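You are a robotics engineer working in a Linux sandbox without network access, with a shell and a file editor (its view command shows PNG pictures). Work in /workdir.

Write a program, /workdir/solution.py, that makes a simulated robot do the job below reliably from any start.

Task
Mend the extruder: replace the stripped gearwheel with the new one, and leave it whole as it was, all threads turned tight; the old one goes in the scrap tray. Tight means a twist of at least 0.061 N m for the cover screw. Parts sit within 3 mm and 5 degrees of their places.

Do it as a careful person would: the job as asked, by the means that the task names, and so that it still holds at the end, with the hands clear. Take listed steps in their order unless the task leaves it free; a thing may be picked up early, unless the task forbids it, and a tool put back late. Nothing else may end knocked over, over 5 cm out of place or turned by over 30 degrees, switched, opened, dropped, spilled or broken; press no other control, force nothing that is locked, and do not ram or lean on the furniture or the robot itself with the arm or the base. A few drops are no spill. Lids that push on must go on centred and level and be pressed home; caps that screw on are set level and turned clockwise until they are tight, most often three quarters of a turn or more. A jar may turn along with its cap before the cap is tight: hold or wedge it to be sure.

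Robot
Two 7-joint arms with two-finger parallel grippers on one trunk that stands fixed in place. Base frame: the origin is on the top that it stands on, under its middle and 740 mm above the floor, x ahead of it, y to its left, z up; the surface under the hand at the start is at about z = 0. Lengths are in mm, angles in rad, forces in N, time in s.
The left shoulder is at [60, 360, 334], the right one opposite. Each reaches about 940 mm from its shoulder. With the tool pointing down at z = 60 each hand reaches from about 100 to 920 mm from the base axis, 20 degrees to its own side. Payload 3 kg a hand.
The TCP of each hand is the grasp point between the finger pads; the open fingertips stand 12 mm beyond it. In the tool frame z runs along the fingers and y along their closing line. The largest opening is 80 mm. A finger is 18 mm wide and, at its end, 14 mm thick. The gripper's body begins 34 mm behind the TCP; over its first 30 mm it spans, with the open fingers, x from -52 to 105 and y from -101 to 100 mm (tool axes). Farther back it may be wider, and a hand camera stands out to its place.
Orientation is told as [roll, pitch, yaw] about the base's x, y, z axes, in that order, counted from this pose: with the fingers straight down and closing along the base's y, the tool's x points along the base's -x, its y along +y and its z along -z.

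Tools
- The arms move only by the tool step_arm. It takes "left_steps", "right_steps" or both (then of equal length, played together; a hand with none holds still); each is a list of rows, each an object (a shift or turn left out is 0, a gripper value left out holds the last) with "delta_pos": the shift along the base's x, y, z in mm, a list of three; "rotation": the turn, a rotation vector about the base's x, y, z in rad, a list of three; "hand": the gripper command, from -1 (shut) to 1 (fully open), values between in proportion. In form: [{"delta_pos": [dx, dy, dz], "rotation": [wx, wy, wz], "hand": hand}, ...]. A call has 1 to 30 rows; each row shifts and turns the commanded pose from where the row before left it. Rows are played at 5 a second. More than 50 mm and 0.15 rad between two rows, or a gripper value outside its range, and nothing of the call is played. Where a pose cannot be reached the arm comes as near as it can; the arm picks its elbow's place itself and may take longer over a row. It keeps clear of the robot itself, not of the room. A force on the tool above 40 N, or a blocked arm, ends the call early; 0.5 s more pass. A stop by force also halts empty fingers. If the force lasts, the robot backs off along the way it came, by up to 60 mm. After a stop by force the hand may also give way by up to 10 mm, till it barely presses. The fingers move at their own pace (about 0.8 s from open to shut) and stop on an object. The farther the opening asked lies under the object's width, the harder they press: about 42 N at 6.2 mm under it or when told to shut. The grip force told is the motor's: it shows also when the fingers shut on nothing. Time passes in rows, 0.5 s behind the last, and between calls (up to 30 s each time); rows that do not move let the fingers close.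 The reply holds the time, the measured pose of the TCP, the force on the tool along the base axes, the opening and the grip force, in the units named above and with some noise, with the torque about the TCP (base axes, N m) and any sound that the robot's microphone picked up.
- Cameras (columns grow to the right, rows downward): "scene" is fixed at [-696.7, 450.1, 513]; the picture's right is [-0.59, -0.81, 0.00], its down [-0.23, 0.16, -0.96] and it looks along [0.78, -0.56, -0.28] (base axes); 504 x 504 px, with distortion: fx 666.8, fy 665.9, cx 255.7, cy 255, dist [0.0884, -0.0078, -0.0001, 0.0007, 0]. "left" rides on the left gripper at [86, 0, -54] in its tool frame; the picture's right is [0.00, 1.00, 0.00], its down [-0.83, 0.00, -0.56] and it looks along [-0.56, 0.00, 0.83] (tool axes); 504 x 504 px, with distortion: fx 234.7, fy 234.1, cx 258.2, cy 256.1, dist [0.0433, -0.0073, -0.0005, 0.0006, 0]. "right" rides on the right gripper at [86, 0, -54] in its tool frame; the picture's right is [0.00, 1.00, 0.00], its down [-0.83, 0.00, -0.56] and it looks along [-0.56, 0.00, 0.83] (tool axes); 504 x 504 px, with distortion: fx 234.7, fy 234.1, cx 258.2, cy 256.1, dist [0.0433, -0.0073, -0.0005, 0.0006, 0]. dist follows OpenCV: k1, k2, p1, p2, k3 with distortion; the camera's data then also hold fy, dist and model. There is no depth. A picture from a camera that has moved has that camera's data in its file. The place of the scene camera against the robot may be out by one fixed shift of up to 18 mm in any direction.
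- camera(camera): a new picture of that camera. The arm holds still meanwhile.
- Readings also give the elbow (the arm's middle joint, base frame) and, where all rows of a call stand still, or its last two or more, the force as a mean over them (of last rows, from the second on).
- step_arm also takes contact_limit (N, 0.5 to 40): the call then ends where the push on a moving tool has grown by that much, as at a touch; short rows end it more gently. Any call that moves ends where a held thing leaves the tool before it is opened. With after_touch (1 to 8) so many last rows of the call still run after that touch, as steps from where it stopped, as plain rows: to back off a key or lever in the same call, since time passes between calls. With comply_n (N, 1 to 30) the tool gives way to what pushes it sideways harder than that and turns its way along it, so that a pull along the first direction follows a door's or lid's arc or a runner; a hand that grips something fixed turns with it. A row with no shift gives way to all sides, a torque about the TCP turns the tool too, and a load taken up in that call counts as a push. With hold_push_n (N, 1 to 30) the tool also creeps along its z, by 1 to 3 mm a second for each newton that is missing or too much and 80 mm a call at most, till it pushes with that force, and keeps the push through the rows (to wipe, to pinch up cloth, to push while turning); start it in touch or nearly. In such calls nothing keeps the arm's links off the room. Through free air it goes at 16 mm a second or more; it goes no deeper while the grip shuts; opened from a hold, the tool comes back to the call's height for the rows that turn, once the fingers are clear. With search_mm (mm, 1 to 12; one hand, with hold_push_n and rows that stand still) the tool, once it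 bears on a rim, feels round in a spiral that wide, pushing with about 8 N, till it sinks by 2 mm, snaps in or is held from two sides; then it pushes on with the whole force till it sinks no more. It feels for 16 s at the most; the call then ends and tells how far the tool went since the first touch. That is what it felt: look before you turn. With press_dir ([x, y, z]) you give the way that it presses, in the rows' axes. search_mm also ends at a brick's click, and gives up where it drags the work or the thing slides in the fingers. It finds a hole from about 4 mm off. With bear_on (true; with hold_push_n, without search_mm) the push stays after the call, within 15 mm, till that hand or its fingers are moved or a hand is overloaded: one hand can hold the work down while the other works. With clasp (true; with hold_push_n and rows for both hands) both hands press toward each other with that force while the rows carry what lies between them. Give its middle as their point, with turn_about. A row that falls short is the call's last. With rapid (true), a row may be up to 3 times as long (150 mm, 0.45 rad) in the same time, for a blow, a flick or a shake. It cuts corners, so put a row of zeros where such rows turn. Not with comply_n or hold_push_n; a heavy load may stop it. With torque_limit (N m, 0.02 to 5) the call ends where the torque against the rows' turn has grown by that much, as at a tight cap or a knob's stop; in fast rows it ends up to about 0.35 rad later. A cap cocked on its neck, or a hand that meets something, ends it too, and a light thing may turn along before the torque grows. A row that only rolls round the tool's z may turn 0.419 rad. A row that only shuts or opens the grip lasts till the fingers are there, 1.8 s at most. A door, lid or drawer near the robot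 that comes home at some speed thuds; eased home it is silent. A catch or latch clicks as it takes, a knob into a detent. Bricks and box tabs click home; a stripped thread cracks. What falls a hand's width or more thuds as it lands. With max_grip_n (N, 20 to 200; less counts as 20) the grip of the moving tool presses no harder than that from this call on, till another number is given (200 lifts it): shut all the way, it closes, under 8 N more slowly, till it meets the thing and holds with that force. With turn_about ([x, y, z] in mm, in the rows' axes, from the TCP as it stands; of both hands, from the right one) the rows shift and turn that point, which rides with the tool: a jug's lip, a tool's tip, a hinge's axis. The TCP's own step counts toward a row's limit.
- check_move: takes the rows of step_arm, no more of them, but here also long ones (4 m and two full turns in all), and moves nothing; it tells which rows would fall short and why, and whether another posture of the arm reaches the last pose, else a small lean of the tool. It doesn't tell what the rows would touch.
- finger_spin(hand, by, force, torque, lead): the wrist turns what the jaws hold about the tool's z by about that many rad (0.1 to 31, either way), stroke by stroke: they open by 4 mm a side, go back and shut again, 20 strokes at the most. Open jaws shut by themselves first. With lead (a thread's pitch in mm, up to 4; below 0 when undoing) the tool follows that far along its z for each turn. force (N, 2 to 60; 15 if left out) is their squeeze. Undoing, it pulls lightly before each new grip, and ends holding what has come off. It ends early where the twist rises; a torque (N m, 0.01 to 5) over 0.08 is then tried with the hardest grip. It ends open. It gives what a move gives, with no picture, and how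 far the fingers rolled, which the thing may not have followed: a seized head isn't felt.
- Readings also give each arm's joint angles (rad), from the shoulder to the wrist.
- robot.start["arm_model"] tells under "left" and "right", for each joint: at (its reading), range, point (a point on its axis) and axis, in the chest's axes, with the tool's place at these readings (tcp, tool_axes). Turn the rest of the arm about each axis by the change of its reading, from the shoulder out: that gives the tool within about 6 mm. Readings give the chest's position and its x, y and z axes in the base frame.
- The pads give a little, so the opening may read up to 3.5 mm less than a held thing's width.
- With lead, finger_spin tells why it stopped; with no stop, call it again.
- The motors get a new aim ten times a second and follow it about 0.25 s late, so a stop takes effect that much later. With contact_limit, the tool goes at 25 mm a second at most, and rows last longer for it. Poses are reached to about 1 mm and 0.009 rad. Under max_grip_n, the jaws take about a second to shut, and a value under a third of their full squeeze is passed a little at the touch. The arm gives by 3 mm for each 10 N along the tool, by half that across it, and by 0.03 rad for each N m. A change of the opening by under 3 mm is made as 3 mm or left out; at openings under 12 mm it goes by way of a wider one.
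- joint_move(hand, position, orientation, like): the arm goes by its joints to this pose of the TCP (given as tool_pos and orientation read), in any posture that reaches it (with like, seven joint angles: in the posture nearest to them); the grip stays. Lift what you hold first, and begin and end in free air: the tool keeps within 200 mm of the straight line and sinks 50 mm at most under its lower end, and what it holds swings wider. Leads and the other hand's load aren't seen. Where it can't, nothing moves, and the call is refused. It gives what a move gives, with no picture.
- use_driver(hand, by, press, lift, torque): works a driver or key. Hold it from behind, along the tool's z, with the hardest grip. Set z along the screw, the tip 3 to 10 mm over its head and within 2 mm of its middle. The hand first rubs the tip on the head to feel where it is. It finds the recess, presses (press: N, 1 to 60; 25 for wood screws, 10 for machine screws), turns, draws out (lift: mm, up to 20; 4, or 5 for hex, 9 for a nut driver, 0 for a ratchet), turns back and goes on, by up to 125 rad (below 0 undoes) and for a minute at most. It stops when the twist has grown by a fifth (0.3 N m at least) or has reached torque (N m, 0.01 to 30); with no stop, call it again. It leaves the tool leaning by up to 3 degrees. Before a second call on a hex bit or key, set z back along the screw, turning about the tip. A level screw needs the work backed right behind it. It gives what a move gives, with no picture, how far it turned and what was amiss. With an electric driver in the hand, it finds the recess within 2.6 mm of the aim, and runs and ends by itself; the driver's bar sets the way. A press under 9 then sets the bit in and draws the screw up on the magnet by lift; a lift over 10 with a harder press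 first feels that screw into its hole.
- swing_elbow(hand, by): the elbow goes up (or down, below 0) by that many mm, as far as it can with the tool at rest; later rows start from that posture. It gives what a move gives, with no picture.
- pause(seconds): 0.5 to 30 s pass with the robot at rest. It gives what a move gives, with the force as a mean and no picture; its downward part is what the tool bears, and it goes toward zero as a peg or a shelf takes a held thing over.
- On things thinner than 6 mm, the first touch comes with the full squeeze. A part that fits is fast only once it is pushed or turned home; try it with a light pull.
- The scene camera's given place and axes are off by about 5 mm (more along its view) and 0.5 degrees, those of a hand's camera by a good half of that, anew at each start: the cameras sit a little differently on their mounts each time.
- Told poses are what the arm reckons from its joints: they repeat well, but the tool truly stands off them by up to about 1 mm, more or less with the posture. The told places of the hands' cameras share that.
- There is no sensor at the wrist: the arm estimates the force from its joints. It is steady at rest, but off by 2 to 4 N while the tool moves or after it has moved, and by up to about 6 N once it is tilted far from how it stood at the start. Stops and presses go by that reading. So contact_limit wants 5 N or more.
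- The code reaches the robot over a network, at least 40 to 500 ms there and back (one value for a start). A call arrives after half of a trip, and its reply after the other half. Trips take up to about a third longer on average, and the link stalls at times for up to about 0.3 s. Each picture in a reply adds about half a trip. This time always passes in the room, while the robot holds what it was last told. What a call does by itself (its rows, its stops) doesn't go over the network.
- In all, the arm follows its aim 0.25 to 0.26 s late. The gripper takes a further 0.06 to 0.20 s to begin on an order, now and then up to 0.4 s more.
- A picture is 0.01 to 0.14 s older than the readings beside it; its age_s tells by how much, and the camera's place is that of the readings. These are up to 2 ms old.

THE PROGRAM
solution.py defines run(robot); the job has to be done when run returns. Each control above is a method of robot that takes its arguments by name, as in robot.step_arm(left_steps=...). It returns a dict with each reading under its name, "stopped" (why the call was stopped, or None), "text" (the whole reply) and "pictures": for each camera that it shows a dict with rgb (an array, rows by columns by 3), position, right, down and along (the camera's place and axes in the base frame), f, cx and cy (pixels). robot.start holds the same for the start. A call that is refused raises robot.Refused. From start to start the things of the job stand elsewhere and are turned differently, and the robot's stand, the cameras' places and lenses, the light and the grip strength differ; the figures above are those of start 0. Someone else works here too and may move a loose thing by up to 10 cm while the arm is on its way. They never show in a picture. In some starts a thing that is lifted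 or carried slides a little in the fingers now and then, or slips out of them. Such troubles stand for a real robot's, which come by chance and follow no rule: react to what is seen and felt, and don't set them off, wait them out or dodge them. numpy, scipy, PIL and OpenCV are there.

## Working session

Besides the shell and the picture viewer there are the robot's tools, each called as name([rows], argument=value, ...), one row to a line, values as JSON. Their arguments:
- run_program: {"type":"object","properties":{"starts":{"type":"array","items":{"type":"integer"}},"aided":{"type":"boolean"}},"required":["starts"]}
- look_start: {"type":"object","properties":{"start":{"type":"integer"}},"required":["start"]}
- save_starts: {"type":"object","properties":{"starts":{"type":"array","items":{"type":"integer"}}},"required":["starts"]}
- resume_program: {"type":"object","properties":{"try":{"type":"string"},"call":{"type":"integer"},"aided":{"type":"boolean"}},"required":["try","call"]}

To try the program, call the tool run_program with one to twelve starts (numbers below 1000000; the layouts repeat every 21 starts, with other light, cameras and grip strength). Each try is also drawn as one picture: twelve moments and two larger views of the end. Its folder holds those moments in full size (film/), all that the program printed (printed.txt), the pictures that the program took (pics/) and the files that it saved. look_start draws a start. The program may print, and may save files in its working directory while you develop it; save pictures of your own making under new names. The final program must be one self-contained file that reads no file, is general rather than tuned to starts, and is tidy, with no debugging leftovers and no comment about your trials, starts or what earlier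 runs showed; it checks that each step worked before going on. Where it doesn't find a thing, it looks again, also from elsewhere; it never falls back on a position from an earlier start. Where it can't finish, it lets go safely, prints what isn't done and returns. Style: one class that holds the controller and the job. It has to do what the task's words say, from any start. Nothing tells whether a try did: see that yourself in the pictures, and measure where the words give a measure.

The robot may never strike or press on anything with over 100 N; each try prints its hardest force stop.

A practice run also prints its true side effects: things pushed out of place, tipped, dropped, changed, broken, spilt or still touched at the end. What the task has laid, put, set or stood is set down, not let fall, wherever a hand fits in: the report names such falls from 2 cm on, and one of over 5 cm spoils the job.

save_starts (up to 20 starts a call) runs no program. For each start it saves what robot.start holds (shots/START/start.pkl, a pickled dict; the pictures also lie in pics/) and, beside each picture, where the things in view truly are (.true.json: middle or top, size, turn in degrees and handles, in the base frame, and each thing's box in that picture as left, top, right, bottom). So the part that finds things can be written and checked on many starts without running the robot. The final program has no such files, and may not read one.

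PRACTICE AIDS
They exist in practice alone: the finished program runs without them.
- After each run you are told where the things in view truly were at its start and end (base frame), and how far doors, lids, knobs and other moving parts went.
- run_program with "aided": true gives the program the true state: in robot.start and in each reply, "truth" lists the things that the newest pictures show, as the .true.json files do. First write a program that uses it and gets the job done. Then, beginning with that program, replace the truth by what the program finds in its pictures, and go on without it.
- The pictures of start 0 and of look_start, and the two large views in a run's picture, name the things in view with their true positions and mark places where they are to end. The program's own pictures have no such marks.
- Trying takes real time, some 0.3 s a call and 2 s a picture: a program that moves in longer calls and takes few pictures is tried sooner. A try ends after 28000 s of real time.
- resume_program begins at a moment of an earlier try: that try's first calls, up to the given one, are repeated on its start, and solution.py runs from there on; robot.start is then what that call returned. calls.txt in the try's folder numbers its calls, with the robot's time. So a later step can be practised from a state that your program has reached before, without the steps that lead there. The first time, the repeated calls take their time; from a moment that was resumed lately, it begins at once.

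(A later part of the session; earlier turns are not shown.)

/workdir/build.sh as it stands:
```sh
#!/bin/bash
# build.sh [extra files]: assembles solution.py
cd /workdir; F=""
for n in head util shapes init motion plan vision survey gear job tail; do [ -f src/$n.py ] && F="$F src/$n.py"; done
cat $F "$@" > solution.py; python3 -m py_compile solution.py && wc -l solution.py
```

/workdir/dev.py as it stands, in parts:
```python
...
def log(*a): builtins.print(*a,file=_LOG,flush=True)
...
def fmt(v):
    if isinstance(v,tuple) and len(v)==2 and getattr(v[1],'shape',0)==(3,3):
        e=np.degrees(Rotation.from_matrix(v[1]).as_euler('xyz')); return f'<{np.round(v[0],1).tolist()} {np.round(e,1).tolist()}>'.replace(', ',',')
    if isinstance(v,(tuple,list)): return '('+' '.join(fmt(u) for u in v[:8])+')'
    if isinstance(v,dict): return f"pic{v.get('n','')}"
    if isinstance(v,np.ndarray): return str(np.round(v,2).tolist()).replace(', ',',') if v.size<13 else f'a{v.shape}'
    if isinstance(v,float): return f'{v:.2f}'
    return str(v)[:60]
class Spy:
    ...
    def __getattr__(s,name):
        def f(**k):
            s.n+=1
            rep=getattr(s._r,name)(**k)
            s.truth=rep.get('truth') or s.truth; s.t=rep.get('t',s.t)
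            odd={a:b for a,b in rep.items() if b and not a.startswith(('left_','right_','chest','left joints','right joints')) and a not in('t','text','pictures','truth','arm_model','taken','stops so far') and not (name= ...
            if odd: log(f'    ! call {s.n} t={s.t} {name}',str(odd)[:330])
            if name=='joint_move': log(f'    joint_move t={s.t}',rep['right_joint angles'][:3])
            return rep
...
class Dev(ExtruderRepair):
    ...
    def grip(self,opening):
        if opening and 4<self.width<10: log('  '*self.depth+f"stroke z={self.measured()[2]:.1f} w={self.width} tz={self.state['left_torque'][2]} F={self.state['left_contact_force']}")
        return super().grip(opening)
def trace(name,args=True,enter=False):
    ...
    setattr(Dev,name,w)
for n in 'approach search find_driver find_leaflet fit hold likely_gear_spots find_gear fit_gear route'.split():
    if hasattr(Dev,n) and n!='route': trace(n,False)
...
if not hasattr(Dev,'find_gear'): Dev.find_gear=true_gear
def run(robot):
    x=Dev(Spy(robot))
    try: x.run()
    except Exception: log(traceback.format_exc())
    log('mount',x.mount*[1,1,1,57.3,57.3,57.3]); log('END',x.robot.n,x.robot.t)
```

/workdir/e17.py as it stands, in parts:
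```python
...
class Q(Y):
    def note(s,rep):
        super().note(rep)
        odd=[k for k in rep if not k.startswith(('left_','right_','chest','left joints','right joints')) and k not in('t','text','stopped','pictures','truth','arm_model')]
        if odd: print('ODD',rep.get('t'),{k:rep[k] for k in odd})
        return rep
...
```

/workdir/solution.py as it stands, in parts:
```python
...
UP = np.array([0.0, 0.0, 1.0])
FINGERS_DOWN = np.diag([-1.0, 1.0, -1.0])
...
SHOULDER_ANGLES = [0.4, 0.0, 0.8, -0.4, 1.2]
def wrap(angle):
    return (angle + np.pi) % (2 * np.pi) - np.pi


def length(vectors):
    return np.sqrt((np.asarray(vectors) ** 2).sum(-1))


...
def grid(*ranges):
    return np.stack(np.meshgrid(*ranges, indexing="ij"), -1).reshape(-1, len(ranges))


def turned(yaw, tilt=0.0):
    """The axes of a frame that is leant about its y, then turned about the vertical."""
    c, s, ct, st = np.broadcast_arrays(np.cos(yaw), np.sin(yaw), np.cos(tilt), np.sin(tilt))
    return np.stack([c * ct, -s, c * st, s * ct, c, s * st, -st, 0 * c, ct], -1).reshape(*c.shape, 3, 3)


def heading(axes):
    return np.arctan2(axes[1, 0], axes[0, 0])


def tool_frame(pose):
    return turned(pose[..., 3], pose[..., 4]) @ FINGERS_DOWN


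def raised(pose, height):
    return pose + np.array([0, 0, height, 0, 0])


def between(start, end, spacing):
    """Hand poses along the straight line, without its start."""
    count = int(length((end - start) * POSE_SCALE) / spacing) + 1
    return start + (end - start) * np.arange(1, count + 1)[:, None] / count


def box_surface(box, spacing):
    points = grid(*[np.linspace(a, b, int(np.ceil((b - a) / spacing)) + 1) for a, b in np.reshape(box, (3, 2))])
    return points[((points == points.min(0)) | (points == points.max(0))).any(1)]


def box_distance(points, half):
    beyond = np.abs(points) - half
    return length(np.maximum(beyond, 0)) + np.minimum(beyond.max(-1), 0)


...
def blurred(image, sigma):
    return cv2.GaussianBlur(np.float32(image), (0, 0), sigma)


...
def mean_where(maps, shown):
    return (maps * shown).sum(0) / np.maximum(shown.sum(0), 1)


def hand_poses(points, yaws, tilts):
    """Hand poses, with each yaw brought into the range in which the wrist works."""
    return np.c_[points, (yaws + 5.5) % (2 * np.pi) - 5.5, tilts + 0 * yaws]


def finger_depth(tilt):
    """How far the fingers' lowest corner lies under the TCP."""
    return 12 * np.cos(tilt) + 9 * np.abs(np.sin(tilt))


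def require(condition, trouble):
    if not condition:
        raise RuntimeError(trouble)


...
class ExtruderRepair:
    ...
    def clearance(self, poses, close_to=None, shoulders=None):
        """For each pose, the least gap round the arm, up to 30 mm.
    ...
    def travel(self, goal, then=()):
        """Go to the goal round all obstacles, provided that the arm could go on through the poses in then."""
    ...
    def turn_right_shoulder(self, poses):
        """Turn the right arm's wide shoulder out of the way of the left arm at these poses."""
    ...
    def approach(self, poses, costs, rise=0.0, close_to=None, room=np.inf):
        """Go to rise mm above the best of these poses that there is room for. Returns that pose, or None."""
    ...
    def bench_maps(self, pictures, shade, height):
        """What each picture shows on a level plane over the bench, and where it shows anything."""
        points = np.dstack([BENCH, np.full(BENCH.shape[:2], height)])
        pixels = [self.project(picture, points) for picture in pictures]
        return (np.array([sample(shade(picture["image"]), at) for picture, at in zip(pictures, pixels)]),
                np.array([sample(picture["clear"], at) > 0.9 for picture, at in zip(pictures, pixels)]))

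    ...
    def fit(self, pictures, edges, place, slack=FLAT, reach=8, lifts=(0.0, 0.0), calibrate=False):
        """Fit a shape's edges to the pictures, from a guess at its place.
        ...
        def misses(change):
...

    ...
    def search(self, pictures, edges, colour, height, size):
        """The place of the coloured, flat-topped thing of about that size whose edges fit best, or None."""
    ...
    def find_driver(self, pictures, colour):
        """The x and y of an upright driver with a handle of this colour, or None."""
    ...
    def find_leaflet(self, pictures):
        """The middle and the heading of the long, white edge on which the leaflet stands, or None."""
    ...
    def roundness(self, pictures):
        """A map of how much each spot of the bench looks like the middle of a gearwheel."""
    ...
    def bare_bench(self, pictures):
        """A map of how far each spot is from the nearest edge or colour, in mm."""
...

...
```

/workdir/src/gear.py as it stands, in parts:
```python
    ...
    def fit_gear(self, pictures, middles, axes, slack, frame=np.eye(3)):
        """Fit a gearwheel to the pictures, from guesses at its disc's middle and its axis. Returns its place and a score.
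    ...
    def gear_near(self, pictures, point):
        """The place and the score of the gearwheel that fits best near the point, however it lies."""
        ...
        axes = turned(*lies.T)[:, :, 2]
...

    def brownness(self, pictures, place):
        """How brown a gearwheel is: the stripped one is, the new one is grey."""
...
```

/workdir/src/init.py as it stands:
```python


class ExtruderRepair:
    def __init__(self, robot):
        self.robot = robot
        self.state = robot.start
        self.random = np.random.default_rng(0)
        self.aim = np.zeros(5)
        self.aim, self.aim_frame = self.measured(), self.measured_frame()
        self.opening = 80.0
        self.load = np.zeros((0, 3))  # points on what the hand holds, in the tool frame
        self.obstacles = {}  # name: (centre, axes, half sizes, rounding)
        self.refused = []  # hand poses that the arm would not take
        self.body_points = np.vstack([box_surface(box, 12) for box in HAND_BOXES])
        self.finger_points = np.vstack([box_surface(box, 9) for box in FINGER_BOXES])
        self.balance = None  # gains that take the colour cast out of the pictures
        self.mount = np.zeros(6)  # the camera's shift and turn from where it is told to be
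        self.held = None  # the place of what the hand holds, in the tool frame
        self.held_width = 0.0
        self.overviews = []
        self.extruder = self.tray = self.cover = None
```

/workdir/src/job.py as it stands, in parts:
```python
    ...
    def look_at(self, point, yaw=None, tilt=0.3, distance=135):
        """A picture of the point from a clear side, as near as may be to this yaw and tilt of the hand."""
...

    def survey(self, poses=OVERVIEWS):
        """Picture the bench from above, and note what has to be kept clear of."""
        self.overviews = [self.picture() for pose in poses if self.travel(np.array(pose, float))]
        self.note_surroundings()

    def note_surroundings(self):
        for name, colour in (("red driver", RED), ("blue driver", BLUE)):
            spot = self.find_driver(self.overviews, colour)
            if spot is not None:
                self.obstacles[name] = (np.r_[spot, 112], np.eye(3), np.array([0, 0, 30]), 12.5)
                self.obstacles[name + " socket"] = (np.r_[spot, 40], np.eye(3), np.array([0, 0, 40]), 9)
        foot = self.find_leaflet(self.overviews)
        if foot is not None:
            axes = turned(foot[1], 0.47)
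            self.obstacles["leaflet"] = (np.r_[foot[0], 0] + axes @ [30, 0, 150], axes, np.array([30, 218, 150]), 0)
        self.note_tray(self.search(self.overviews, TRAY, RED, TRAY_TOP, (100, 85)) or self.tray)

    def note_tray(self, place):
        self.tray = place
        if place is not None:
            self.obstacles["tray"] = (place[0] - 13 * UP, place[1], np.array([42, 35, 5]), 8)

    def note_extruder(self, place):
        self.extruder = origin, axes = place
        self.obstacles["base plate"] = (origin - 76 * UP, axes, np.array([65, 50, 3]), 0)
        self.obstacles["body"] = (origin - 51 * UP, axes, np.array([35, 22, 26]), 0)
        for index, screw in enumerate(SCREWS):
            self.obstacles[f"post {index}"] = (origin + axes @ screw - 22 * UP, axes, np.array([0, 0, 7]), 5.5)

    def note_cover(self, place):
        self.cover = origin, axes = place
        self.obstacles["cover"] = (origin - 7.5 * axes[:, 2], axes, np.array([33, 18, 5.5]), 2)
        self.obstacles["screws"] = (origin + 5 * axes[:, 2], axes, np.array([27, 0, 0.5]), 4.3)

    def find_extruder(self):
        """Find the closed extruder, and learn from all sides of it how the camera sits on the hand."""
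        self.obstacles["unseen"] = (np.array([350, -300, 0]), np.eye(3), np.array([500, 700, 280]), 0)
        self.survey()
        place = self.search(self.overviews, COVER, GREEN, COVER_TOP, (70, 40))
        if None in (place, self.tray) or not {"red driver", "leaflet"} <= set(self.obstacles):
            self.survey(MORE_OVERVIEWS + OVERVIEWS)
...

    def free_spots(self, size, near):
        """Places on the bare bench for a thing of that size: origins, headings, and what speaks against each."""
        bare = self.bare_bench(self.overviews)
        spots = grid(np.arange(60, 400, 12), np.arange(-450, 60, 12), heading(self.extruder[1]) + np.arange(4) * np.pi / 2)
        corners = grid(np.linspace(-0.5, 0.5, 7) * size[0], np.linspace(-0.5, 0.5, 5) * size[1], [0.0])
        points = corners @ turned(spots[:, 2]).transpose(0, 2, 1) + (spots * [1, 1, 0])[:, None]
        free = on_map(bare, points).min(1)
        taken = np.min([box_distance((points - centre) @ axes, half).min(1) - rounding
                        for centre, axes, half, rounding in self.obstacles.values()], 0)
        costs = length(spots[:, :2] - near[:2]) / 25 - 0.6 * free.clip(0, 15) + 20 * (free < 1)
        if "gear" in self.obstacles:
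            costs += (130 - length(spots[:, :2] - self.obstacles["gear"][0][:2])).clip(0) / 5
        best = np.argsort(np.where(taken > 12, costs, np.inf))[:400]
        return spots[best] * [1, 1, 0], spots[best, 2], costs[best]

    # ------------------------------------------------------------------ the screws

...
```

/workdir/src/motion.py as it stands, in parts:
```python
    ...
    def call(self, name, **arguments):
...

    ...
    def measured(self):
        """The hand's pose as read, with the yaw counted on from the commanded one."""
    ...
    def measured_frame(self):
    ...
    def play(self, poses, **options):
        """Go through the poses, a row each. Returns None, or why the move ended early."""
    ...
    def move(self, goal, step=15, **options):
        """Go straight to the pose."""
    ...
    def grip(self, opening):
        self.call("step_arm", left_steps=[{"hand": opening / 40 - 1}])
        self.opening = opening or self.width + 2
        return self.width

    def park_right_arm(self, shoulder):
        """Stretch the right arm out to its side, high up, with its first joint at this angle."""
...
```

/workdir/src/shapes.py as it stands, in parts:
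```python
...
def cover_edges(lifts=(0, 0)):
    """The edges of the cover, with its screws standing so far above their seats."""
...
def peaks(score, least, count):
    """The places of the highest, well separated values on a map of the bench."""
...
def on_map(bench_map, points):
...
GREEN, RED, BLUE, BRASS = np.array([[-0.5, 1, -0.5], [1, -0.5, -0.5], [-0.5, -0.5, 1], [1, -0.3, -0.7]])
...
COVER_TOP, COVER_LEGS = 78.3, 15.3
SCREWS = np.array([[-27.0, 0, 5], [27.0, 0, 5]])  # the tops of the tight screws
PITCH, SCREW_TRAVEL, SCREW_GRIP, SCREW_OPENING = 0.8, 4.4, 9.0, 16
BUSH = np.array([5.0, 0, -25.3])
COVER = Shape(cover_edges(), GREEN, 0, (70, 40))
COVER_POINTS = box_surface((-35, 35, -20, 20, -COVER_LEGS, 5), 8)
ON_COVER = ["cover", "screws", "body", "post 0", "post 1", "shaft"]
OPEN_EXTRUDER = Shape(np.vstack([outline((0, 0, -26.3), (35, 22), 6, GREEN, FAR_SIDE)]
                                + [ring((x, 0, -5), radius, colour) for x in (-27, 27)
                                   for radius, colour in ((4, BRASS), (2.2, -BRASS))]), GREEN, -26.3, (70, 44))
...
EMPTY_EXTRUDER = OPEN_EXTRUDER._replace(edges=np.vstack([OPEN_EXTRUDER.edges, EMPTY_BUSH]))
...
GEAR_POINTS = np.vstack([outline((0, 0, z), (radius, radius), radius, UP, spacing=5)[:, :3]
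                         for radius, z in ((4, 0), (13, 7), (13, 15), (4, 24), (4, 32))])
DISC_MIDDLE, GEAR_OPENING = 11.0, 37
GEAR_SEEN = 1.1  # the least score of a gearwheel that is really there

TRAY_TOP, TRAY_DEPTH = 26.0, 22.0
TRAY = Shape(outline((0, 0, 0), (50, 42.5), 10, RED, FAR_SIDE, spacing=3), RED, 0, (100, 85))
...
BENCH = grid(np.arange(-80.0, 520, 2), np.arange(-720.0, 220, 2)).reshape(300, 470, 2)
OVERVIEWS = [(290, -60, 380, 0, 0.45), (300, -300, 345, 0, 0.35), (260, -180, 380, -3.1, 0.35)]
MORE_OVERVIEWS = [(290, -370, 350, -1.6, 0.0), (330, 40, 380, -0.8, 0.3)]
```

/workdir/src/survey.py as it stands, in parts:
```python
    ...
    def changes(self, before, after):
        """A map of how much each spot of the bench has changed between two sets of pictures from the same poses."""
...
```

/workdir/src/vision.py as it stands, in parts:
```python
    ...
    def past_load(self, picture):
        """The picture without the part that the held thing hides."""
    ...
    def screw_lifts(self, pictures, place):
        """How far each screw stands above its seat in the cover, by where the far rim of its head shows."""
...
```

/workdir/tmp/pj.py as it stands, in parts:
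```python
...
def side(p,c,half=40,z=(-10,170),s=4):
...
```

```bash
cd /workdir; python3 - <<'EOF'
s=open('src/job.py').read()
look=s[:s.index("    def survey(self")]
spots=s[s.index("    def free_spots"):s.index("    # ------------------------------------------------------------------ the screws")]
open('src/job.py','w').write(look+'''    def survey(self, poses=OVERVIEWS):
        """Picture the bench from above, and note what has to be kept clear of."""
        self.overviews = [self.picture() for pose in poses if self.travel(np.array(pose, float))]
        require(len(self.overviews) > 1, "the bench could not be looked over")
        self.note_surroundings()

    def look_for(self, shape, place, note, tilt=0.3):
        """Look closely at a thing and note its place; if it is not there, search the bench. Tells whether it was found."""
        for attempt in range(4):
            if attempt % 2:
                self.survey(OVERVIEWS if attempt == 1 else OVERVIEWS + MORE_OVERVIEWS)
                place = self.search(self.overviews, shape, place[0][2], heading(place[1])) or place
                note(place)
            picture = self.look_at(place[0] + shape.top * UP, -1.5 * attempt if attempt else None, tilt)
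            found, seen = self.fit([self.past_load(picture)], shape.edges, place, reach=10)
            if seen[0] > 0.6:
                note(found)
                return True
        return False

    def note_surroundings(self):
        for name, colour in (("red driver", RED), ("blue driver", BLUE)):
            spot = self.find_driver(self.overviews, colour)
            if spot is not None:
                self.obstacles[name] = (np.r_[spot, 112], np.eye(3), np.array([0, 0, 30]), 12.5)
                self.obstacles[name + " socket"] = (np.r_[spot, 40], np.eye(3), np.array([0, 0, 40]), 9)
        foot = self.find_leaflet(self.overviews)
        if foot is not None:
            axes = turned(foot[1], 0.47)
            self.obstacles["leaflet"] = (np.r_[foot[0], 0] + axes @ [30, 0, 150], axes, np.array([30, 218, 150]), 0)
        tray = self.search(self.overviews, TRAY, TRAY_TOP)
        if tray is not None:
            self.note_tray(tray)

    def note_tray(self, place):
        self.tray = place
        self.obstacles["tray"] = (place[0] - 13 * UP, place[1], np.array([42, 35, 5]), 8)

    def note_extruder(self, place):
        self.extruder = origin, axes = place
        self.obstacles["base plate"] = (origin - 76 * UP, axes, np.array([65, 50, 3]), 0)
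        self.obstacles["body"] = (origin - 51 * UP, axes, np.array([35, 22, 26]), 0)
        self.obstacles["shaft"] = (self.seat() + 19 * UP, axes, np.array([0, 0, 9]), 4)
        for index, screw in enumerate(SCREWS):
            self.obstacles[f"post {index}"] = (origin + axes @ screw - 22 * UP, axes, np.array([0, 0, 7]), 5.5)

    def note_cover(self, place):
        self.cover = origin, axes = place
        self.obstacles["cover"] = (origin - 7.5 * axes[:, 2], axes, np.array([33, 18, 5.5]), 2)
        self.obstacles["screws"] = (origin + 5 * axes[:, 2], axes, np.array([27, 0, 0.5]), 4.3)

    def note_closed(self, place):
        self.note_extruder(place)
        self.note_cover(place)

    def note_gear(self, name, place):
        self.gears[name] = origin, axes = place
        self.obstacles[name] = (origin + DISC_MIDDLE * axes[:, 2], axes, np.zeros(3), 13.5)
        self.obstacles[name + " shaft"] = (origin + 16 * axes[:, 2], axes, np.array([0, 0, 12]), 4)

    def seat(self):
        """Where the end of a gearwheel's stub belongs."""
        return self.extruder[0] + self.extruder[1] @ BUSH - 7 * UP

    def find_extruder(self):
        """Find the closed extruder, and learn from all sides of it how the camera sits on the hand."""
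        self.obstacles["unseen"] = (np.array([350, -300, 0]), np.eye(3), np.array([500, 700, 280]), 0)
        self.survey()
        place = self.search(self.overviews, COVER, COVER_TOP)
        if None in (place, self.tray) or not {"red driver", "leaflet"} <= set(self.obstacles):
            self.survey(MORE_OVERVIEWS + OVERVIEWS)
            place = self.search(self.overviews, COVER, COVER_TOP)
        require(None not in (place, self.tray), "the extruder or the scrap tray was not found")
        del self.obstacles["unseen"]
        self.note_closed(place)
        require(self.look_for(COVER, place, self.note_closed), "the extruder was not found")
        origin, axes = self.extruder
        pictures = [self.look_at(origin, yaw, tilt) for yaw, tilt in ((-4.6, 0.0), (-3.0, 0.0), (-1.6, 0.0), (0.0, 0.0), (-0.4, 0.5))]
        fits = [self.fit(pictures, COVER.edges, (origin, axes @ turned(yaw)), reach=14) for yaw in (0, np.pi)]
        place, seen = self.fit(pictures + self.overviews, COVER.edges, max(fits, key=lambda fit: fit[1].sum())[0],
                               reach=12, calibrate=True)
        require(np.median(seen) > 0.6, "the extruder's cover was not recognised")
        self.note_closed(place)
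        self.note_surroundings()

    # ------------------------------------------------------------------ picking up and setting down

    def lost_load(self):
        return self.held is not None and self.width < self.held_width - 5

    def hold(self, place, points, widths):
        """Shut the fingers on the thing at this place, which has these points. Tells whether they have it."""
        self.held_width = self.grip(0)
        if not widths[0] < self.held_width < widths[1]:
            return False
        self.held_points = points
        self.note_held(place)
        return True

    def note_held(self, place):
        tcp, frame = self.measured()[:3], self.measured_frame()
        self.held = ((place[0] - tcp) @ frame, frame.T @ place[1])
        self.load = self.held_points @ self.held[1].T + self.held[0]

    def held_place(self):
        frame = self.measured_frame()
        return self.measured()[:3] + frame @ self.held[0], frame @ self.held[1]

    def release(self, rise=26):
        """Open the fingers as far as they were before they shut, and draw them up."""
        self.grip(self.last_opening)
        self.held, self.load = None, np.zeros((0, 3))
        self.move(raised(self.aim, rise), step=7)

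    def poses_to_set(self, origins, headings):
        """Hand poses that would put the held thing at these origins and headings, as upright as the hand can lean."""
        hand = self.held[1].T @ FINGERS_DOWN
        tilt = np.clip(np.arctan2(-hand[2, 0], hand[2, 2]), -0.52, 0.75)
        poses = hand_poses(np.atleast_2d(origins), np.atleast_1d(headings) + np.arctan2(-hand[0, 1], hand[1, 1]), tilt)
        poses[:, :3] -= tool_frame(poses) @ self.held[0]
        return poses

    def poses_to_rest(self, spots, headings):
        """The same, with the held thing's lowest point as high as the spots."""
        poses = self.poses_to_set(spots, headings)
        poses[:, 2] = spots[:, 2] - (self.load @ tool_frame(poses[0])[2]).min()
        return poses

    def lower(self, pose, beyond=0.0, slow_from=0.0):
        """Go down to the pose and beyond it, till something is touched. Returns the height left above the pose."""
        stopped = self.aim[2] > pose[2] + slow_from + 1 and self.move(raised(pose, slow_from), step=5, contact_limit=8)
        if slow_from and not stopped:
            self.move(raised(pose, -beyond), step=1, contact_limit=6)
        return self.measured()[2] - pose[2]

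    def feel_home(self, pose, depth, spread, tries):
        """Lower the held thing at one likely spot round the pose after another, till it goes in and is pressed home.

        It lies depth mm high where it misses. spread tells how far off it may be, ahead of the hand and to its side.
        """
        spots = grid(np.arange(-4, 4.1, 0.2), np.arange(-4, 4.1, 0.2), [0])
        chance = np.exp(-0.5 * length(spots[:, :2] / spread) ** 2)
        spots = spots @ turned(pose[3]).T
        for _ in range(tries):
            target = pose + np.r_[spots[chance.argmax()], 0, 0]
            self.move(raised(target, depth + 4), step=4, contact_limit=8)
            if self.lower(target, 2, depth + 4) < depth - 1.5:
                self.move(raised(target, -5), step=1, contact_limit=10)
            if self.lost_load() or self.measured()[2] < pose[2] + 0.4 * depth:
                return not self.lost_load()
            chance *= 1 - 0.9 * np.exp(-(length(spots[:, :2] + pose[:2] - self.measured()[:2]) / 0.9) ** 4)
            chance *= 1 - 0.3 * np.exp(-(length(spots[:, :2] + pose[:2] - target[:2]) / 0.5) ** 2)
            self.move(np.r_[self.aim[:2], pose[2] + depth + 4, pose[3:]], step=4)
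        return False

    def free_spots(self, size, near):
        """Places on the bare bench for a thing of that size: spots, headings, and what speaks against each."""
        bare = self.bare_bench(self.overviews)
        spots = grid(np.arange(60, 400, 12), np.arange(-450, 60, 12), heading(self.extruder[1]) + np.arange(4) * np.pi / 2)
        corners = grid(np.linspace(-0.5, 0.5, 7) * size[0], np.linspace(-0.5, 0.5, 5) * size[1], [0.0])
        points = corners @ turned(spots[:, 2]).transpose(0, 2, 1) + (spots * [1, 1, 0])[:, None]
        free = on_map(bare, points).min(1)
        taken = np.min([box_distance((points - centre) @ axes, half).min(1) - rounding
                        for centre, axes, half, rounding in self.obstacles.values()], 0)
        costs = length(spots[:, :2] - near[:2]) / 25 - 0.6 * free.clip(0, 15) + 20 * (free < 1)
        if NEW in self.obstacles:
            costs += (130 - length(spots[:, :2] - self.obstacles[NEW][0][:2])).clip(0) / 5
        best = np.argsort(np.where(taken > 12, costs, np.inf))[:400]
        return spots[best] * [1, 1, 0], spots[best, 2], costs[best]

    def set_aside(self, size, see_held):
        """Set the held thing down on a free spot of the bench. Returns its place, or None if the hand has lost it."""
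        spots, headings, costs = self.free_spots(size, self.aim)
        pose = self.approach(self.poses_to_rest(spots, headings), costs, 24, ())
        if self.lost_load():
            return None
        require(pose is not None, "there is no free place to set it down")
        see_held()
        place = self.held_place()
        self.lower(self.poses_to_rest(place[0][None] * [1, 1, 0], heading(place[1]))[0], 8, 12)
        place = None if self.lost_load() else self.held_place()
        self.release()
        return place

    # ------------------------------------------------------------------ the screws

    def see_closed_extruder(self):
        shape = COVER._replace(edges=cover_edges(self.lifts))
        require(self.look_for(shape, self.extruder, self.note_closed), "the extruder is no longer to be found")

    def see_screws(self):
        """Look at the screws from the side, and note how far each stands above its seat."""
        sides = heading(self.extruder[1]) + np.pi * np.arange(-2.5, 2)
        sides = sides[(sides > -4.4) & (sides < 0.6)]
        for _ in range(2):
            pictures = [self.look_at(self.extruder[0], sides[np.abs(sides - self.aim[3]).argmin()], -0.1)]
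            place, seen = self.fit(pictures, cover_edges(self.lifts), self.extruder)
            if seen[0] > 0.55:
                break
            self.see_closed_extruder()
        self.note_closed(place)
        lifts = self.screw_lifts(pictures, place)
        self.lifts = np.where(lifts < 1.5, 0, np.where(lifts > 3, SCREW_TRAVEL, lifts))

    def screw_grip(self, index):
        return self.extruder[0] + self.extruder[1] @ SCREWS[index] + SCREW_GRIP * UP

    def stroke_ends(self, spot, shoulders=None):
        """The two hand poses at the ends of the longest clear turn of the fingers round this spot."""
        poses = np.array([[*spot, yaw, 0.0] for yaw in np.arange(-5.4, 0.8, 0.05)])
        if shoulders is None:
            self.turn_right_shoulder(poses)
        clear = np.minimum(*(self.clearance(raised(poses, height), ON_COVER, shoulders) for height in (0, 22))) > 4
        ends = np.flatnonzero(np.diff(np.r_[False, clear, False])).reshape(-1, 2)
        return poses[ends[np.diff(ends).argmax()] - [0, 1]] if len(ends) else poses[[0, 0]]

    def turn_screw(self, index, turns):
        """Turn a screw with the fingers, stroke by stroke; turns above zero undo it."""
        self.grip(SCREW_OPENING)
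        for _ in range(14):
            first, last = self.stroke_ends(self.screw_grip(index))[::1 if turns > 0 else -1]
            require(abs(last[3] - first[3]) > 0.3, "there is no room to turn a cover screw")
            if not self.travel(raised(first, 22), [first, last]):
                continue
            place, seen = self.fit([self.picture()], cover_edges(self.lifts), self.extruder)
            if seen[0] > 0.45:
                break
            self.see_closed_extruder()
            if length(self.screw_grip(index) - first[:3]) < 3 and self.travel(raised(first, 22)):
                place = self.extruder
                break
        else:
            require(False, "a cover screw is out of reach")
        self.note_closed(place)
        first[:3] = last[:3] = self.screw_grip(index)
        strokes = int(np.ceil(2 * np.pi * turns / (last[3] - first[3])))
        last[3] = first[3] + 2 * np.pi * turns / strokes
        heights = self.lifts[index] + PITCH * turns * np.arange(strokes + 1) / strokes
        self.move(raised(first, 14), step=5)
        if self.lower(raised(first, heights[0])) < 2:
            for start, end in zip(heights.clip(0, SCREW_TRAVEL), heights[1:].clip(0, SCREW_TRAVEL + 1)):
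                self.move(raised(first, start), step=52)
                if not 4.5 < self.grip(0) < 10:
                    break
                self.move(raised(last, end), step=52)
                self.grip(SCREW_OPENING)
                self.lifts[index] = min(end, SCREW_TRAVEL)
        self.release(first[2] + 22 - self.aim[2])

    def undo_screws(self):
        for index in (0, 1):
            for _ in range(4):
                self.turn_screw(index, (SCREW_TRAVEL - self.lifts[index]) / PITCH + 1.6)
                self.see_screws()
                if self.lifts[index] == SCREW_TRAVEL:
                    break
            else:
                require(False, "a cover screw did not come undone")

    def tighten_screws(self):
        """Run both screws down, then turn on till the fingers slip on their heads, which takes more twist than is asked."""
        for index in (0, 1):
            for _ in range(4):
                self.turn_screw(index, -self.lifts[index] / PITCH - 1)
                self.see_screws()
                if self.lifts[index] == 0:
                    break
            else:
                require(False, "a cover screw did not go down")
        for index in (1, 0):
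            self.turn_screw(index, -2.5)
        self.see_screws()
        require(not self.lifts.any(), "a cover screw stands proud")

    # ------------------------------------------------------------------ the cover

    def grip_cover(self, also_at=None):
        """Take the cover by its edges, in a way that would suit a second place too. Tells whether the hand has it."""
        def grasps(place):
            return hand_poses(place[0] + options[:, :1] * place[1][:, 0] + (finger_depth(options[:, 2:]) - 12.5) * UP,
                              heading(place[1]) + options[:, 1], options[:, 2])

        tilts = np.arange(-0.4, 0.5, 0.1)
        for size, options in ((40, grid([0, -8, 8], [0, np.pi], tilts)), (70, grid([0], [-np.pi / 2, np.pi / 2], tilts))):
            self.grip(min(size + 16, 80))
            room = np.inf if also_at is None else self.clearance(grasps(also_at), ON_COVER, SHOULDER_ANGLES)
            pose = self.approach(grasps(self.cover), np.abs(options) @ [0.3, 0, 15], 26, ON_COVER, room)
            if pose is None:
                continue
            chosen = length(grasps(self.cover) - pose).argmin()
            place, seen = self.fit([self.picture()], cover_edges(self.lifts), self.cover, reach=9)
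            if seen[0] < 0.45:
                return False
            self.note_cover(place)
            pose = grasps(place)[chosen]
            self.move(raised(pose, 22), step=5)
            if self.lower(pose) < 2 and self.hold(place, COVER_POINTS, (size - 4, size + 2)):
                del self.obstacles["cover"], self.obstacles["screws"]
                return True
            self.release()
        return False

    def see_held_cover(self):
        """Measure how the cover sits in the fingers."""
        place, seen = self.fit([self.picture()], COVER.edges, self.held_place(), [4, 4, 4, 0.1, 0.1, 0.03], 14)
        if seen[0] > 0.4:
            self.note_held(place)

    def make_reachable(self):
        """Where the arm cannot work on both screws, shift the extruder a little. Returns its old origin then."""
        origin, axes = self.extruder

        def shortest_stroke(shift):
            return min(np.ptp(self.stroke_ends(self.screw_grip(index) + shift, SHOULDER_ANGLES)[:, 3]) for index in (0, 1))

        self.grip(SCREW_OPENING)
        if shortest_stroke(0) > 0.9:
            return None
        plate = box_surface((-65, 65, -50, 50, -76, -75), 10) @ axes.T + origin
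        others = [self.obstacles[name] for name in self.obstacles if name not in ON_COVER + ["base plate"]]
        shifts = [shift for shift in grid(np.arange(-32, 33, 8), np.arange(-32, 33, 8), [0]) if length(shift) < 38 and all(
            box_distance((plate + shift - centre) @ axes, half).min() > rounding + 5 for centre, axes, half, rounding in others)]
        self.shift_extruder(origin + max(shifts, key=lambda shift: min(shortest_stroke(shift), 2) - length(shift) / 100))
        return origin

    def shift_extruder(self, origin):
        """Carry the closed extruder by its cover, just above the bench, to this origin."""
        for _ in range(3):
            if self.grip_cover((origin, self.extruder[1])):
                pose = self.aim + np.r_[origin - self.cover[0], 0, 0]
                self.play([*between(self.aim, raised(self.aim, 7), 2), *between(raised(self.aim, 7), raised(pose, 7), 4)])
                self.move(np.r_[self.aim[:2], pose[2:]], step=1)
                self.note_closed((np.r_[self.held_place()[0][:2], COVER_TOP], self.extruder[1]))
                self.release()
            self.see_closed_extruder()
            if length(self.extruder[0] - origin) < 4:
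                break

    def lift_off_cover(self):
        """Take the cover off the extruder. Tells whether it came; if a screw still holds it, it is let go again."""
        if not self.grip_cover():
            self.see_closed_extruder()
            require(self.grip_cover(), "the cover could not be gripped")
        pose = self.aim
        if self.move(raised(pose, 12), step=1.2, contact_limit=7) and not self.lost_load():
            self.lower(pose)
            self.note_cover(self.extruder)
            self.release()
            return False
        self.lifts = np.zeros(2)
        self.move(raised(pose, 28), step=6)
        return True

    def take_off_cover(self):
        for _ in range(4):
            self.undo_screws()
            self.survey()
            self.first_overviews = self.overviews
            self.note_gear(NEW, (np.r_[self.gear_spots(None)[0][:2], 0], np.eye(3)))
            if self.lift_off_cover():
                break
        else:
            require(False, "the cover did not come off")
        self.see_held_cover()
        place = self.set_aside((70, 60), self.see_held_cover)
        require(place is not None, "the cover was dropped")
        self.note_cover(place)

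    def put_on_cover(self):
        for _ in range(4):
            self.see_open_extruder(OPEN_EXTRUDER)
            lying = np.r_[self.cover[0][:2], COVER_LEGS], turned(heading(self.cover[1]))
            require(self.look_for(COVER, lying, self.note_cover), "the cover was not found")
            if not self.grip_cover(self.extruder):
                continue
            self.move(raised(self.aim, 22), step=6)
            pose = self.approach(self.poses_to_set(self.extruder[0], heading(self.extruder[1])), 0, 28, ON_COVER)
            require(not self.lost_load(), "the cover was dropped")
            if pose is not None:
                self.see_held_cover()
                pose = self.poses_to_set(self.extruder[0], heading(self.extruder[1]))[0]
                self.move(raised(pose, 26), step=5)
                if self.feel_home(pose, 5, (1.0, 0.8), 10):
                    self.lifts = np.full(2, SCREW_TRAVEL)
                    self.note_cover(self.extruder)
                    self.release()
                    return
                self.move(raised(pose, 28), step=6)
            place = self.set_aside((70, 60), self.see_held_cover)
            require(place is not None, "the cover was dropped")
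            self.note_cover(place)
        require(False, "the cover did not go on")

    # ------------------------------------------------------------------ the gearwheels

    def see_open_extruder(self, shape):
        require(self.look_for(shape, self.extruder, self.note_extruder, 0.5), "the open extruder is no longer to be found")

    def gear_spots(self, last_seen):
        """Points at which the pictures of the bench suggest a gearwheel, the likeliest first."""
        colours, shown = self.bench_maps(self.overviews, lambda image: np.ptp(blurred(image, 1.5), axis=2) / (image.mean(2) + 15), 15.0)
        score = self.roundness(self.overviews) - (mean_where(colours, shown) - 0.3).clip(0, 0.3)
        if last_seen is not None:
            score += 6 * self.changes(self.first_overviews, self.overviews).clip(0, 0.1) - length(BENCH - last_seen[:2]) / 1000
        points = np.dstack([BENCH, np.full(BENCH.shape[:2], DISC_MIDDLE)])
        for name in {"cover", "red driver socket", "blue driver socket", "leaflet", "body"} & set(self.obstacles):
            centre, axes, half, rounding = self.obstacles[name]
            score[box_distance((points - centre) @ axes, half) < rounding + 6] = -1
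        return [np.r_[spot, DISC_MIDDLE] for spot in peaks(score, -0.9, 7)]

    def see_gear(self, name, point):
        """Look from above and aslant for this gearwheel near the point, and note its place. Tells whether it is there."""
        pictures = [self.look_at(point, tilt=0.6, distance=125), self.look_at(point, tilt=-0.1)]
        place, score = self.gear_near(pictures, point)
        if score < GEAR_SEEN or (self.brownness(pictures, place) > 0.19) != (name == OLD):
            return False
        self.note_gear(name, place)
        self.gear_pictures = pictures
        return True

    def find_gear(self, name):
        """Find a gearwheel where it was seen last, or else wherever it has got to."""
        origin, axes = self.gears[name]
        last_seen = origin + DISC_MIDDLE * axes[:, 2]
        if name in self.obstacles and self.see_gear(name, last_seen):
            return
        for poses in (OVERVIEWS, OVERVIEWS + MORE_OVERVIEWS):
            self.survey(poses)
            spots = self.gear_spots(last_seen)
            spots.insert(2, self.seat() + 15 * UP)
            for point in spots:
                self.note_gear(name, (point - DISC_MIDDLE * UP, np.eye(3)))
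                if self.see_gear(name, point):
                    return
        require(False, f"the {name} was not found")

    def gear_grasps(self, place, options):
        """Hand poses for the rim of a gearwheel, from rows of yaw, tilt and offset ahead of the hand."""
        origin, axes = place
        yaw, tilt, offset = options.T
        if axes[2, 2] > UPRIGHT:
            height = 8.5 - 2.5 * np.abs(tilt).clip(0, 0.6) + finger_depth(tilt) - DISC_MIDDLE
            reach = (5 * np.sin(tilt) + offset)[:, None] * turned(yaw)[:, :, 0] + height[:, None] * UP
            return hand_poses(origin + DISC_MIDDLE * axes[:, 2] + reach, yaw, tilt)
        poses = hand_poses(origin + DISC_MIDDLE * axes[:, 2] + 8 * turned(yaw, tilt)[:, :, 2], yaw, tilt)
        poses[:, 2] = np.maximum(poses[:, 2], origin[2] + (GEAR_POINTS @ axes[2]).min() + 2 + finger_depth(tilt))
        return poses

    def grip_gear(self, name):
        """Take a gearwheel by its rim and lift it, so that it can be stood upright. Tells whether the hand has it."""
        origin, axes = place = self.gears[name]
        self.grip(GEAR_OPENING)
        tilts, close_to = np.arange(-0.5, 0.85, 0.1), [name, name + " shaft", "body", "shaft"]
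        if axes[2, 2] > UPRIGHT:
            options = grid(np.arange(-5.4, 0.8, 0.1), tilts, [0, -4, 4])
            at_seat = self.clearance(self.gear_grasps((self.seat(), np.eye(3)), options[::3]), close_to, SHOULDER_ANGLES)
            unfit = np.tile(np.repeat(at_seat.reshape(-1, len(tilts)).max(0) < 4, 3), len(options) // (3 * len(tilts)))
            costs = np.abs(options) @ [0, 10, 0.6] + 30 * unfit
        else:
            options = grid(heading(axes) + np.r_[0, -0.15, 0.15, np.pi, np.pi - 0.15, np.pi + 0.15], tilts, [0])
            aside = options[:, 0] - heading(axes)
            needed = options[:, 1] - np.arccos(axes[2, 2]) * np.sign(np.cos(aside))
            costs = 3 * np.abs(options[:, 1]) + 15 * np.abs(np.sin(aside)) + 25 * (np.abs(needed - 0.15) - 0.45).clip(0)
        grasps = self.gear_grasps(place, options)
        pose = self.approach(grasps, costs, 22, close_to)
        if pose is None:
            return False
        picture = self.picture()
        middle = origin + DISC_MIDDLE * axes[:, 2]
        if self.fit_gear([picture], middle, axes[:, 2], [1, 1, 0, 0, 0, 0])[1] < GEAR_SEEN:
            return False
        (origin, axes), _ = self.fit_gear(self.gear_pictures + [picture], middle, axes[:, 2],
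                                          [1, 1, 1] + [0 if axes[2, 2] > UPRIGHT else 0.05] * 3)
        pose = self.gear_grasps((origin, axes), options[None, length(grasps - pose).argmin()])[0]
        left = self.lower(pose)
        hand = turned(self.measured()[3])
        middle = origin + DISC_MIDDLE * axes[:, 2]
        middle -= (middle - self.measured()[:3]) @ hand[:, 1] * hand[:, 1]
        axes = turned(heading(hand), np.arctan2(axes[:, 2] @ hand[:, 0], axes[2, 2]))
        if left > 2.5 or not self.hold((middle - DISC_MIDDLE * axes[:, 2], axes), GEAR_POINTS, (21, 28)):
            self.release()
            return False
        del self.obstacles[name], self.obstacles[name + " shaft"]
        self.first_sight = self.sight_held_gear()
        self.gripped = self.held
        self.move(raised(self.aim, 10), step=3, contact_limit=12)
        self.move(raised(pose, 38 if origin[2] > 30 else 24), step=6)
        return True

    def sight_held_gear(self):
        """Where the disc's middle shows in the tool frame, as x and z, and how far the axis leans there."""
        origin, axes = self.held_place()
        (origin, axes), _ = self.fit_gear([self.picture()], origin + DISC_MIDDLE * axes[:, 2], axes[:, 2],
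                                          [2.5, 0.4, 2.5, 0, 0.15, 0], self.measured_frame())
        middle, axis = np.array([origin + DISC_MIDDLE * axes[:, 2] - self.measured()[:3], axes[:, 2]]) @ self.measured_frame()
        return np.array([middle[0], middle[2], np.arctan2(-axis[0], -axis[2])])

    def see_held_gear(self):
        """Check whether the gearwheel has slid in the fingers since they shut, and allow for it. Tells whether it has."""
        x, z, lean = self.sight_held_gear() - self.first_sight
        if abs(0.57 * x + 0.82 * z) < 0.9 and abs(wrap(lean)) < 0.07:
            return False
        origin, axes = self.gripped
        middle, axes = origin + DISC_MIDDLE * axes[:, 2] + [x, 0, z], turned(0.0, lean) @ axes
        frame = self.measured_frame()
        self.note_held((self.measured()[:3] + frame @ (middle - DISC_MIDDLE * axes[:, 2]), frame @ axes))
        return True

    def let_go_of_gear(self, name):
        """After a gearwheel has left the fingers by itself: note about where, and get the hand clear."""
        self.gears[name] = self.held_place()
        self.release(10)

    def in_tray(self, name):
        middle = (self.obstacles[name][0] - self.tray[0]) @ self.tray[1]
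        return box_distance(middle + 10 * UP, np.array([44, 37, 10])) < 0

    def put_in_tray(self):
        """Set the held gearwheel down in the middle of the scrap tray."""
        for _ in range(3):
            headings = heading(self.tray[1]) + np.arange(0, 2 * np.pi, 0.2)
            spots = np.tile(self.tray[0] - TRAY_DEPTH * UP, (len(headings), 1))
            pose = self.approach(self.poses_to_rest(spots, headings), 0, 50, ["tray"])
            if self.lost_load():
                return self.let_go_of_gear(OLD)
            place, seen = self.fit([self.past_load(self.picture())], TRAY.edges, self.tray, reach=10)
            if pose is not None and seen[0] > 0.45:
                self.see_held_gear()
                origin, axes = self.held_place()
                self.lower(self.poses_to_rest(place[0][None] - TRAY_DEPTH * UP, heading(axes))[0], 6, 10)
                self.note_gear(OLD, self.held_place())
                return self.release(45)
            self.look_for(TRAY, self.tray, self.note_tray)
        require(False, "the scrap tray could not be reached")

    def scrap_old_gear(self):
        self.see_open_extruder(OPEN_EXTRUDER)
        self.note_gear(OLD, (self.seat(), np.eye(3)))
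        for _ in range(7):
            self.find_gear(OLD)
            if self.in_tray(OLD):
                return
            if self.grip_gear(OLD):
                self.put_in_tray()
        require(False, "the stripped gearwheel did not get into the tray")

    def insert_gear(self):
        """Put the held gearwheel's stub into the bush. Tells whether it went home; the hand still holds it."""
        headings = np.arange(0, 2 * np.pi, 0.1)
        poses = self.poses_to_set(np.tile(self.seat(), (len(headings), 1)), headings)
        pose = self.approach(poses, 0, 38, ["body", "shaft"])
        if pose is None:
            return False
        place, seen = self.fit([self.past_load(self.picture())], EMPTY_EXTRUDER.edges, self.extruder)
        if seen[0] < 0.45:
            return False
        self.note_extruder(place)
        slid = self.see_held_gear()
        pose = self.poses_to_set(self.seat(), heading(self.held_place()[1]))[0]
        self.move(raised(pose, 34), step=5)
        if self.feel_home(pose, 7, (1.4 if slid else 0.9, 0.6), 8):
            return True
        self.move(raised(pose, 38), step=6)
        return False

    def fit_new_gear(self):
        for _ in range(10):
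            self.see_open_extruder(OPEN_EXTRUDER if self.is_seated(NEW) else EMPTY_EXTRUDER)
            self.find_gear(NEW)
            if self.is_seated(NEW):
                return
            upright = self.gears[NEW][1][2, 2] > UPRIGHT
            if not self.grip_gear(NEW):
                continue
            if upright and self.insert_gear():
                self.note_gear(NEW, self.held_place())
                self.release(32)
            elif self.lost_load() or (place := self.set_aside((50, 50), self.see_held_gear)) is None:
                self.let_go_of_gear(NEW)
            else:
                self.note_gear(NEW, place)
        require(False, "the new gearwheel did not go in")

    def is_seated(self, name):
        origin, axes = self.gears[name]
        return length(origin - self.seat()) < 3.5 and axes[2, 2] > 0.99

    def run(self):
        lift = (450 - self.state["right_tool_pos"][2]) / 6
        self.call("step_arm", right_steps=[{"delta_pos": [0, 0, lift]}] * 6)
        self.move(np.r_[self.aim[:2], 380, self.aim[3:]])
        self.park_right_arm(SHOULDER_ANGLES[0])
        self.find_extruder()
        home = self.make_reachable()
        self.take_off_cover()
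        self.scrap_old_gear()
        self.fit_new_gear()
        self.put_on_cover()
        self.tighten_screws()
        if home is not None:
            self.shift_extruder(home)
''')
s=open('src/shapes.py').read()
s=s.replace("GEAR_SEEN = 1.1","OLD, NEW = \"stripped gearwheel\", \"new gearwheel\"\nUPRIGHT = 0.97  # the least cosine of its lean at which a gearwheel stands\nGEAR_SEEN = 1.1")
open('src/shapes.py','w').write(s)
s=open('src/init.py').read()
s=s.replace("self.opening = 80.0","self.opening = self.last_opening = 80.0").replace("        self.overviews = []\n","""        self.held_points = self.load
        self.overviews = self.first_overviews = self.gear_pictures = []
        self.gears = {}  # name: the place where it was last
        self.gripped = self.first_sight = None  # how a gearwheel sat and showed as the fingers shut on it
        self.lifts = np.zeros(2)  # how far each screw stands above its seat
""")
open('src/init.py','w').write(s)
s=open('src/motion.py').read()
s=s.replace("        self.opening = opening or self.width + 2\n","        self.opening, self.last_opening = opening or self.width + 2, opening or self.last_opening\n")
open('src/motion.py','w').write(s)
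s=open('dev.py').read()
a=s.index("for n in 'approach"); b=s.index("def run(robot)")
s=s[:a]+'''for n in 'approach search fit hold gear_spots fit_gear brownness screw_lifts sight_held_gear'.split(): trace(n,False)
for n in 'lower'.split(): trace(n)
for n in 'find_extruder take_off_cover scrap_old_gear fit_new_gear put_on_cover tighten_screws turn_screw grip_cover survey shift_extruder grip_gear insert_gear feel_home find_gear set_aside put_in_tray'.split():
    if hasattr(Dev,n): trace(n,n in('turn_screw','find_gear','shift_extruder'),True)
_ns=Dev.note_surroundings
def quiet(self):
    global log
    l=log; log=lambda *a:None
    try: _ns(self)
    finally: log=l
    log('  '*self.depth+'around',*[k[:3]+fmt(v[0][:2]) for k,v in self.obstacles.items() if k in('red driver','leaflet','tray')])
Dev.note_surroundings=quiet
'''+s[b:]
s=s.replace("if odd: log(f'    ! call {s.n} t={s.t} {name}',str(odd)[:330])","odd={a:b for a,b in odd.items() if not a.startswith('stopped in')}\n            if odd: log(f'    ! call {s.n} t={s.t} {name}',str(odd).replace('the force on the tool changed by as much as was asked','touch').replace(\"; the commanded pose now lies on the row's line, as far along as the tool got\",'')[:200],*([rep['left_tool_pos'],rep['left_contact_force']] if 'left_tool_pos' in rep else []))")
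s=s.replace("""log('  '*self.depth+f"stroke z={self.measured()[2]:.1f} w={self.width} tz={self.state['left_torque'][2]} F={self.state['left_contact_force']}")""","""_LOG.write(f"[{self.width} {self.state['left_torque'][2]}]")""")
s=s.replace("'old gear'","'old'")
open('dev.py','w').write(s)
EOF
./build.sh dev.py; python3 -m pyflakes solution.py 2>&1 | head
```

```text
1467 solution.py
python3.13: No module named pyflakes
```

```bash
cd /workdir; wc -l src/*.py dev.py; grep -c "def look_at" solution.py; grep -n "def free_spots" solution.py
```

```text
   60 src/gear.py
   33 src/head.py
   25 src/init.py
  617 src/job.py
   75 src/motion.py
  164 src/plan.py
  116 src/shapes.py
   86 src/survey.py
   89 src/util.py
  126 src/vision.py
   76 dev.py
 1467 total
1
946:    def free_spots(self, size, near):
```

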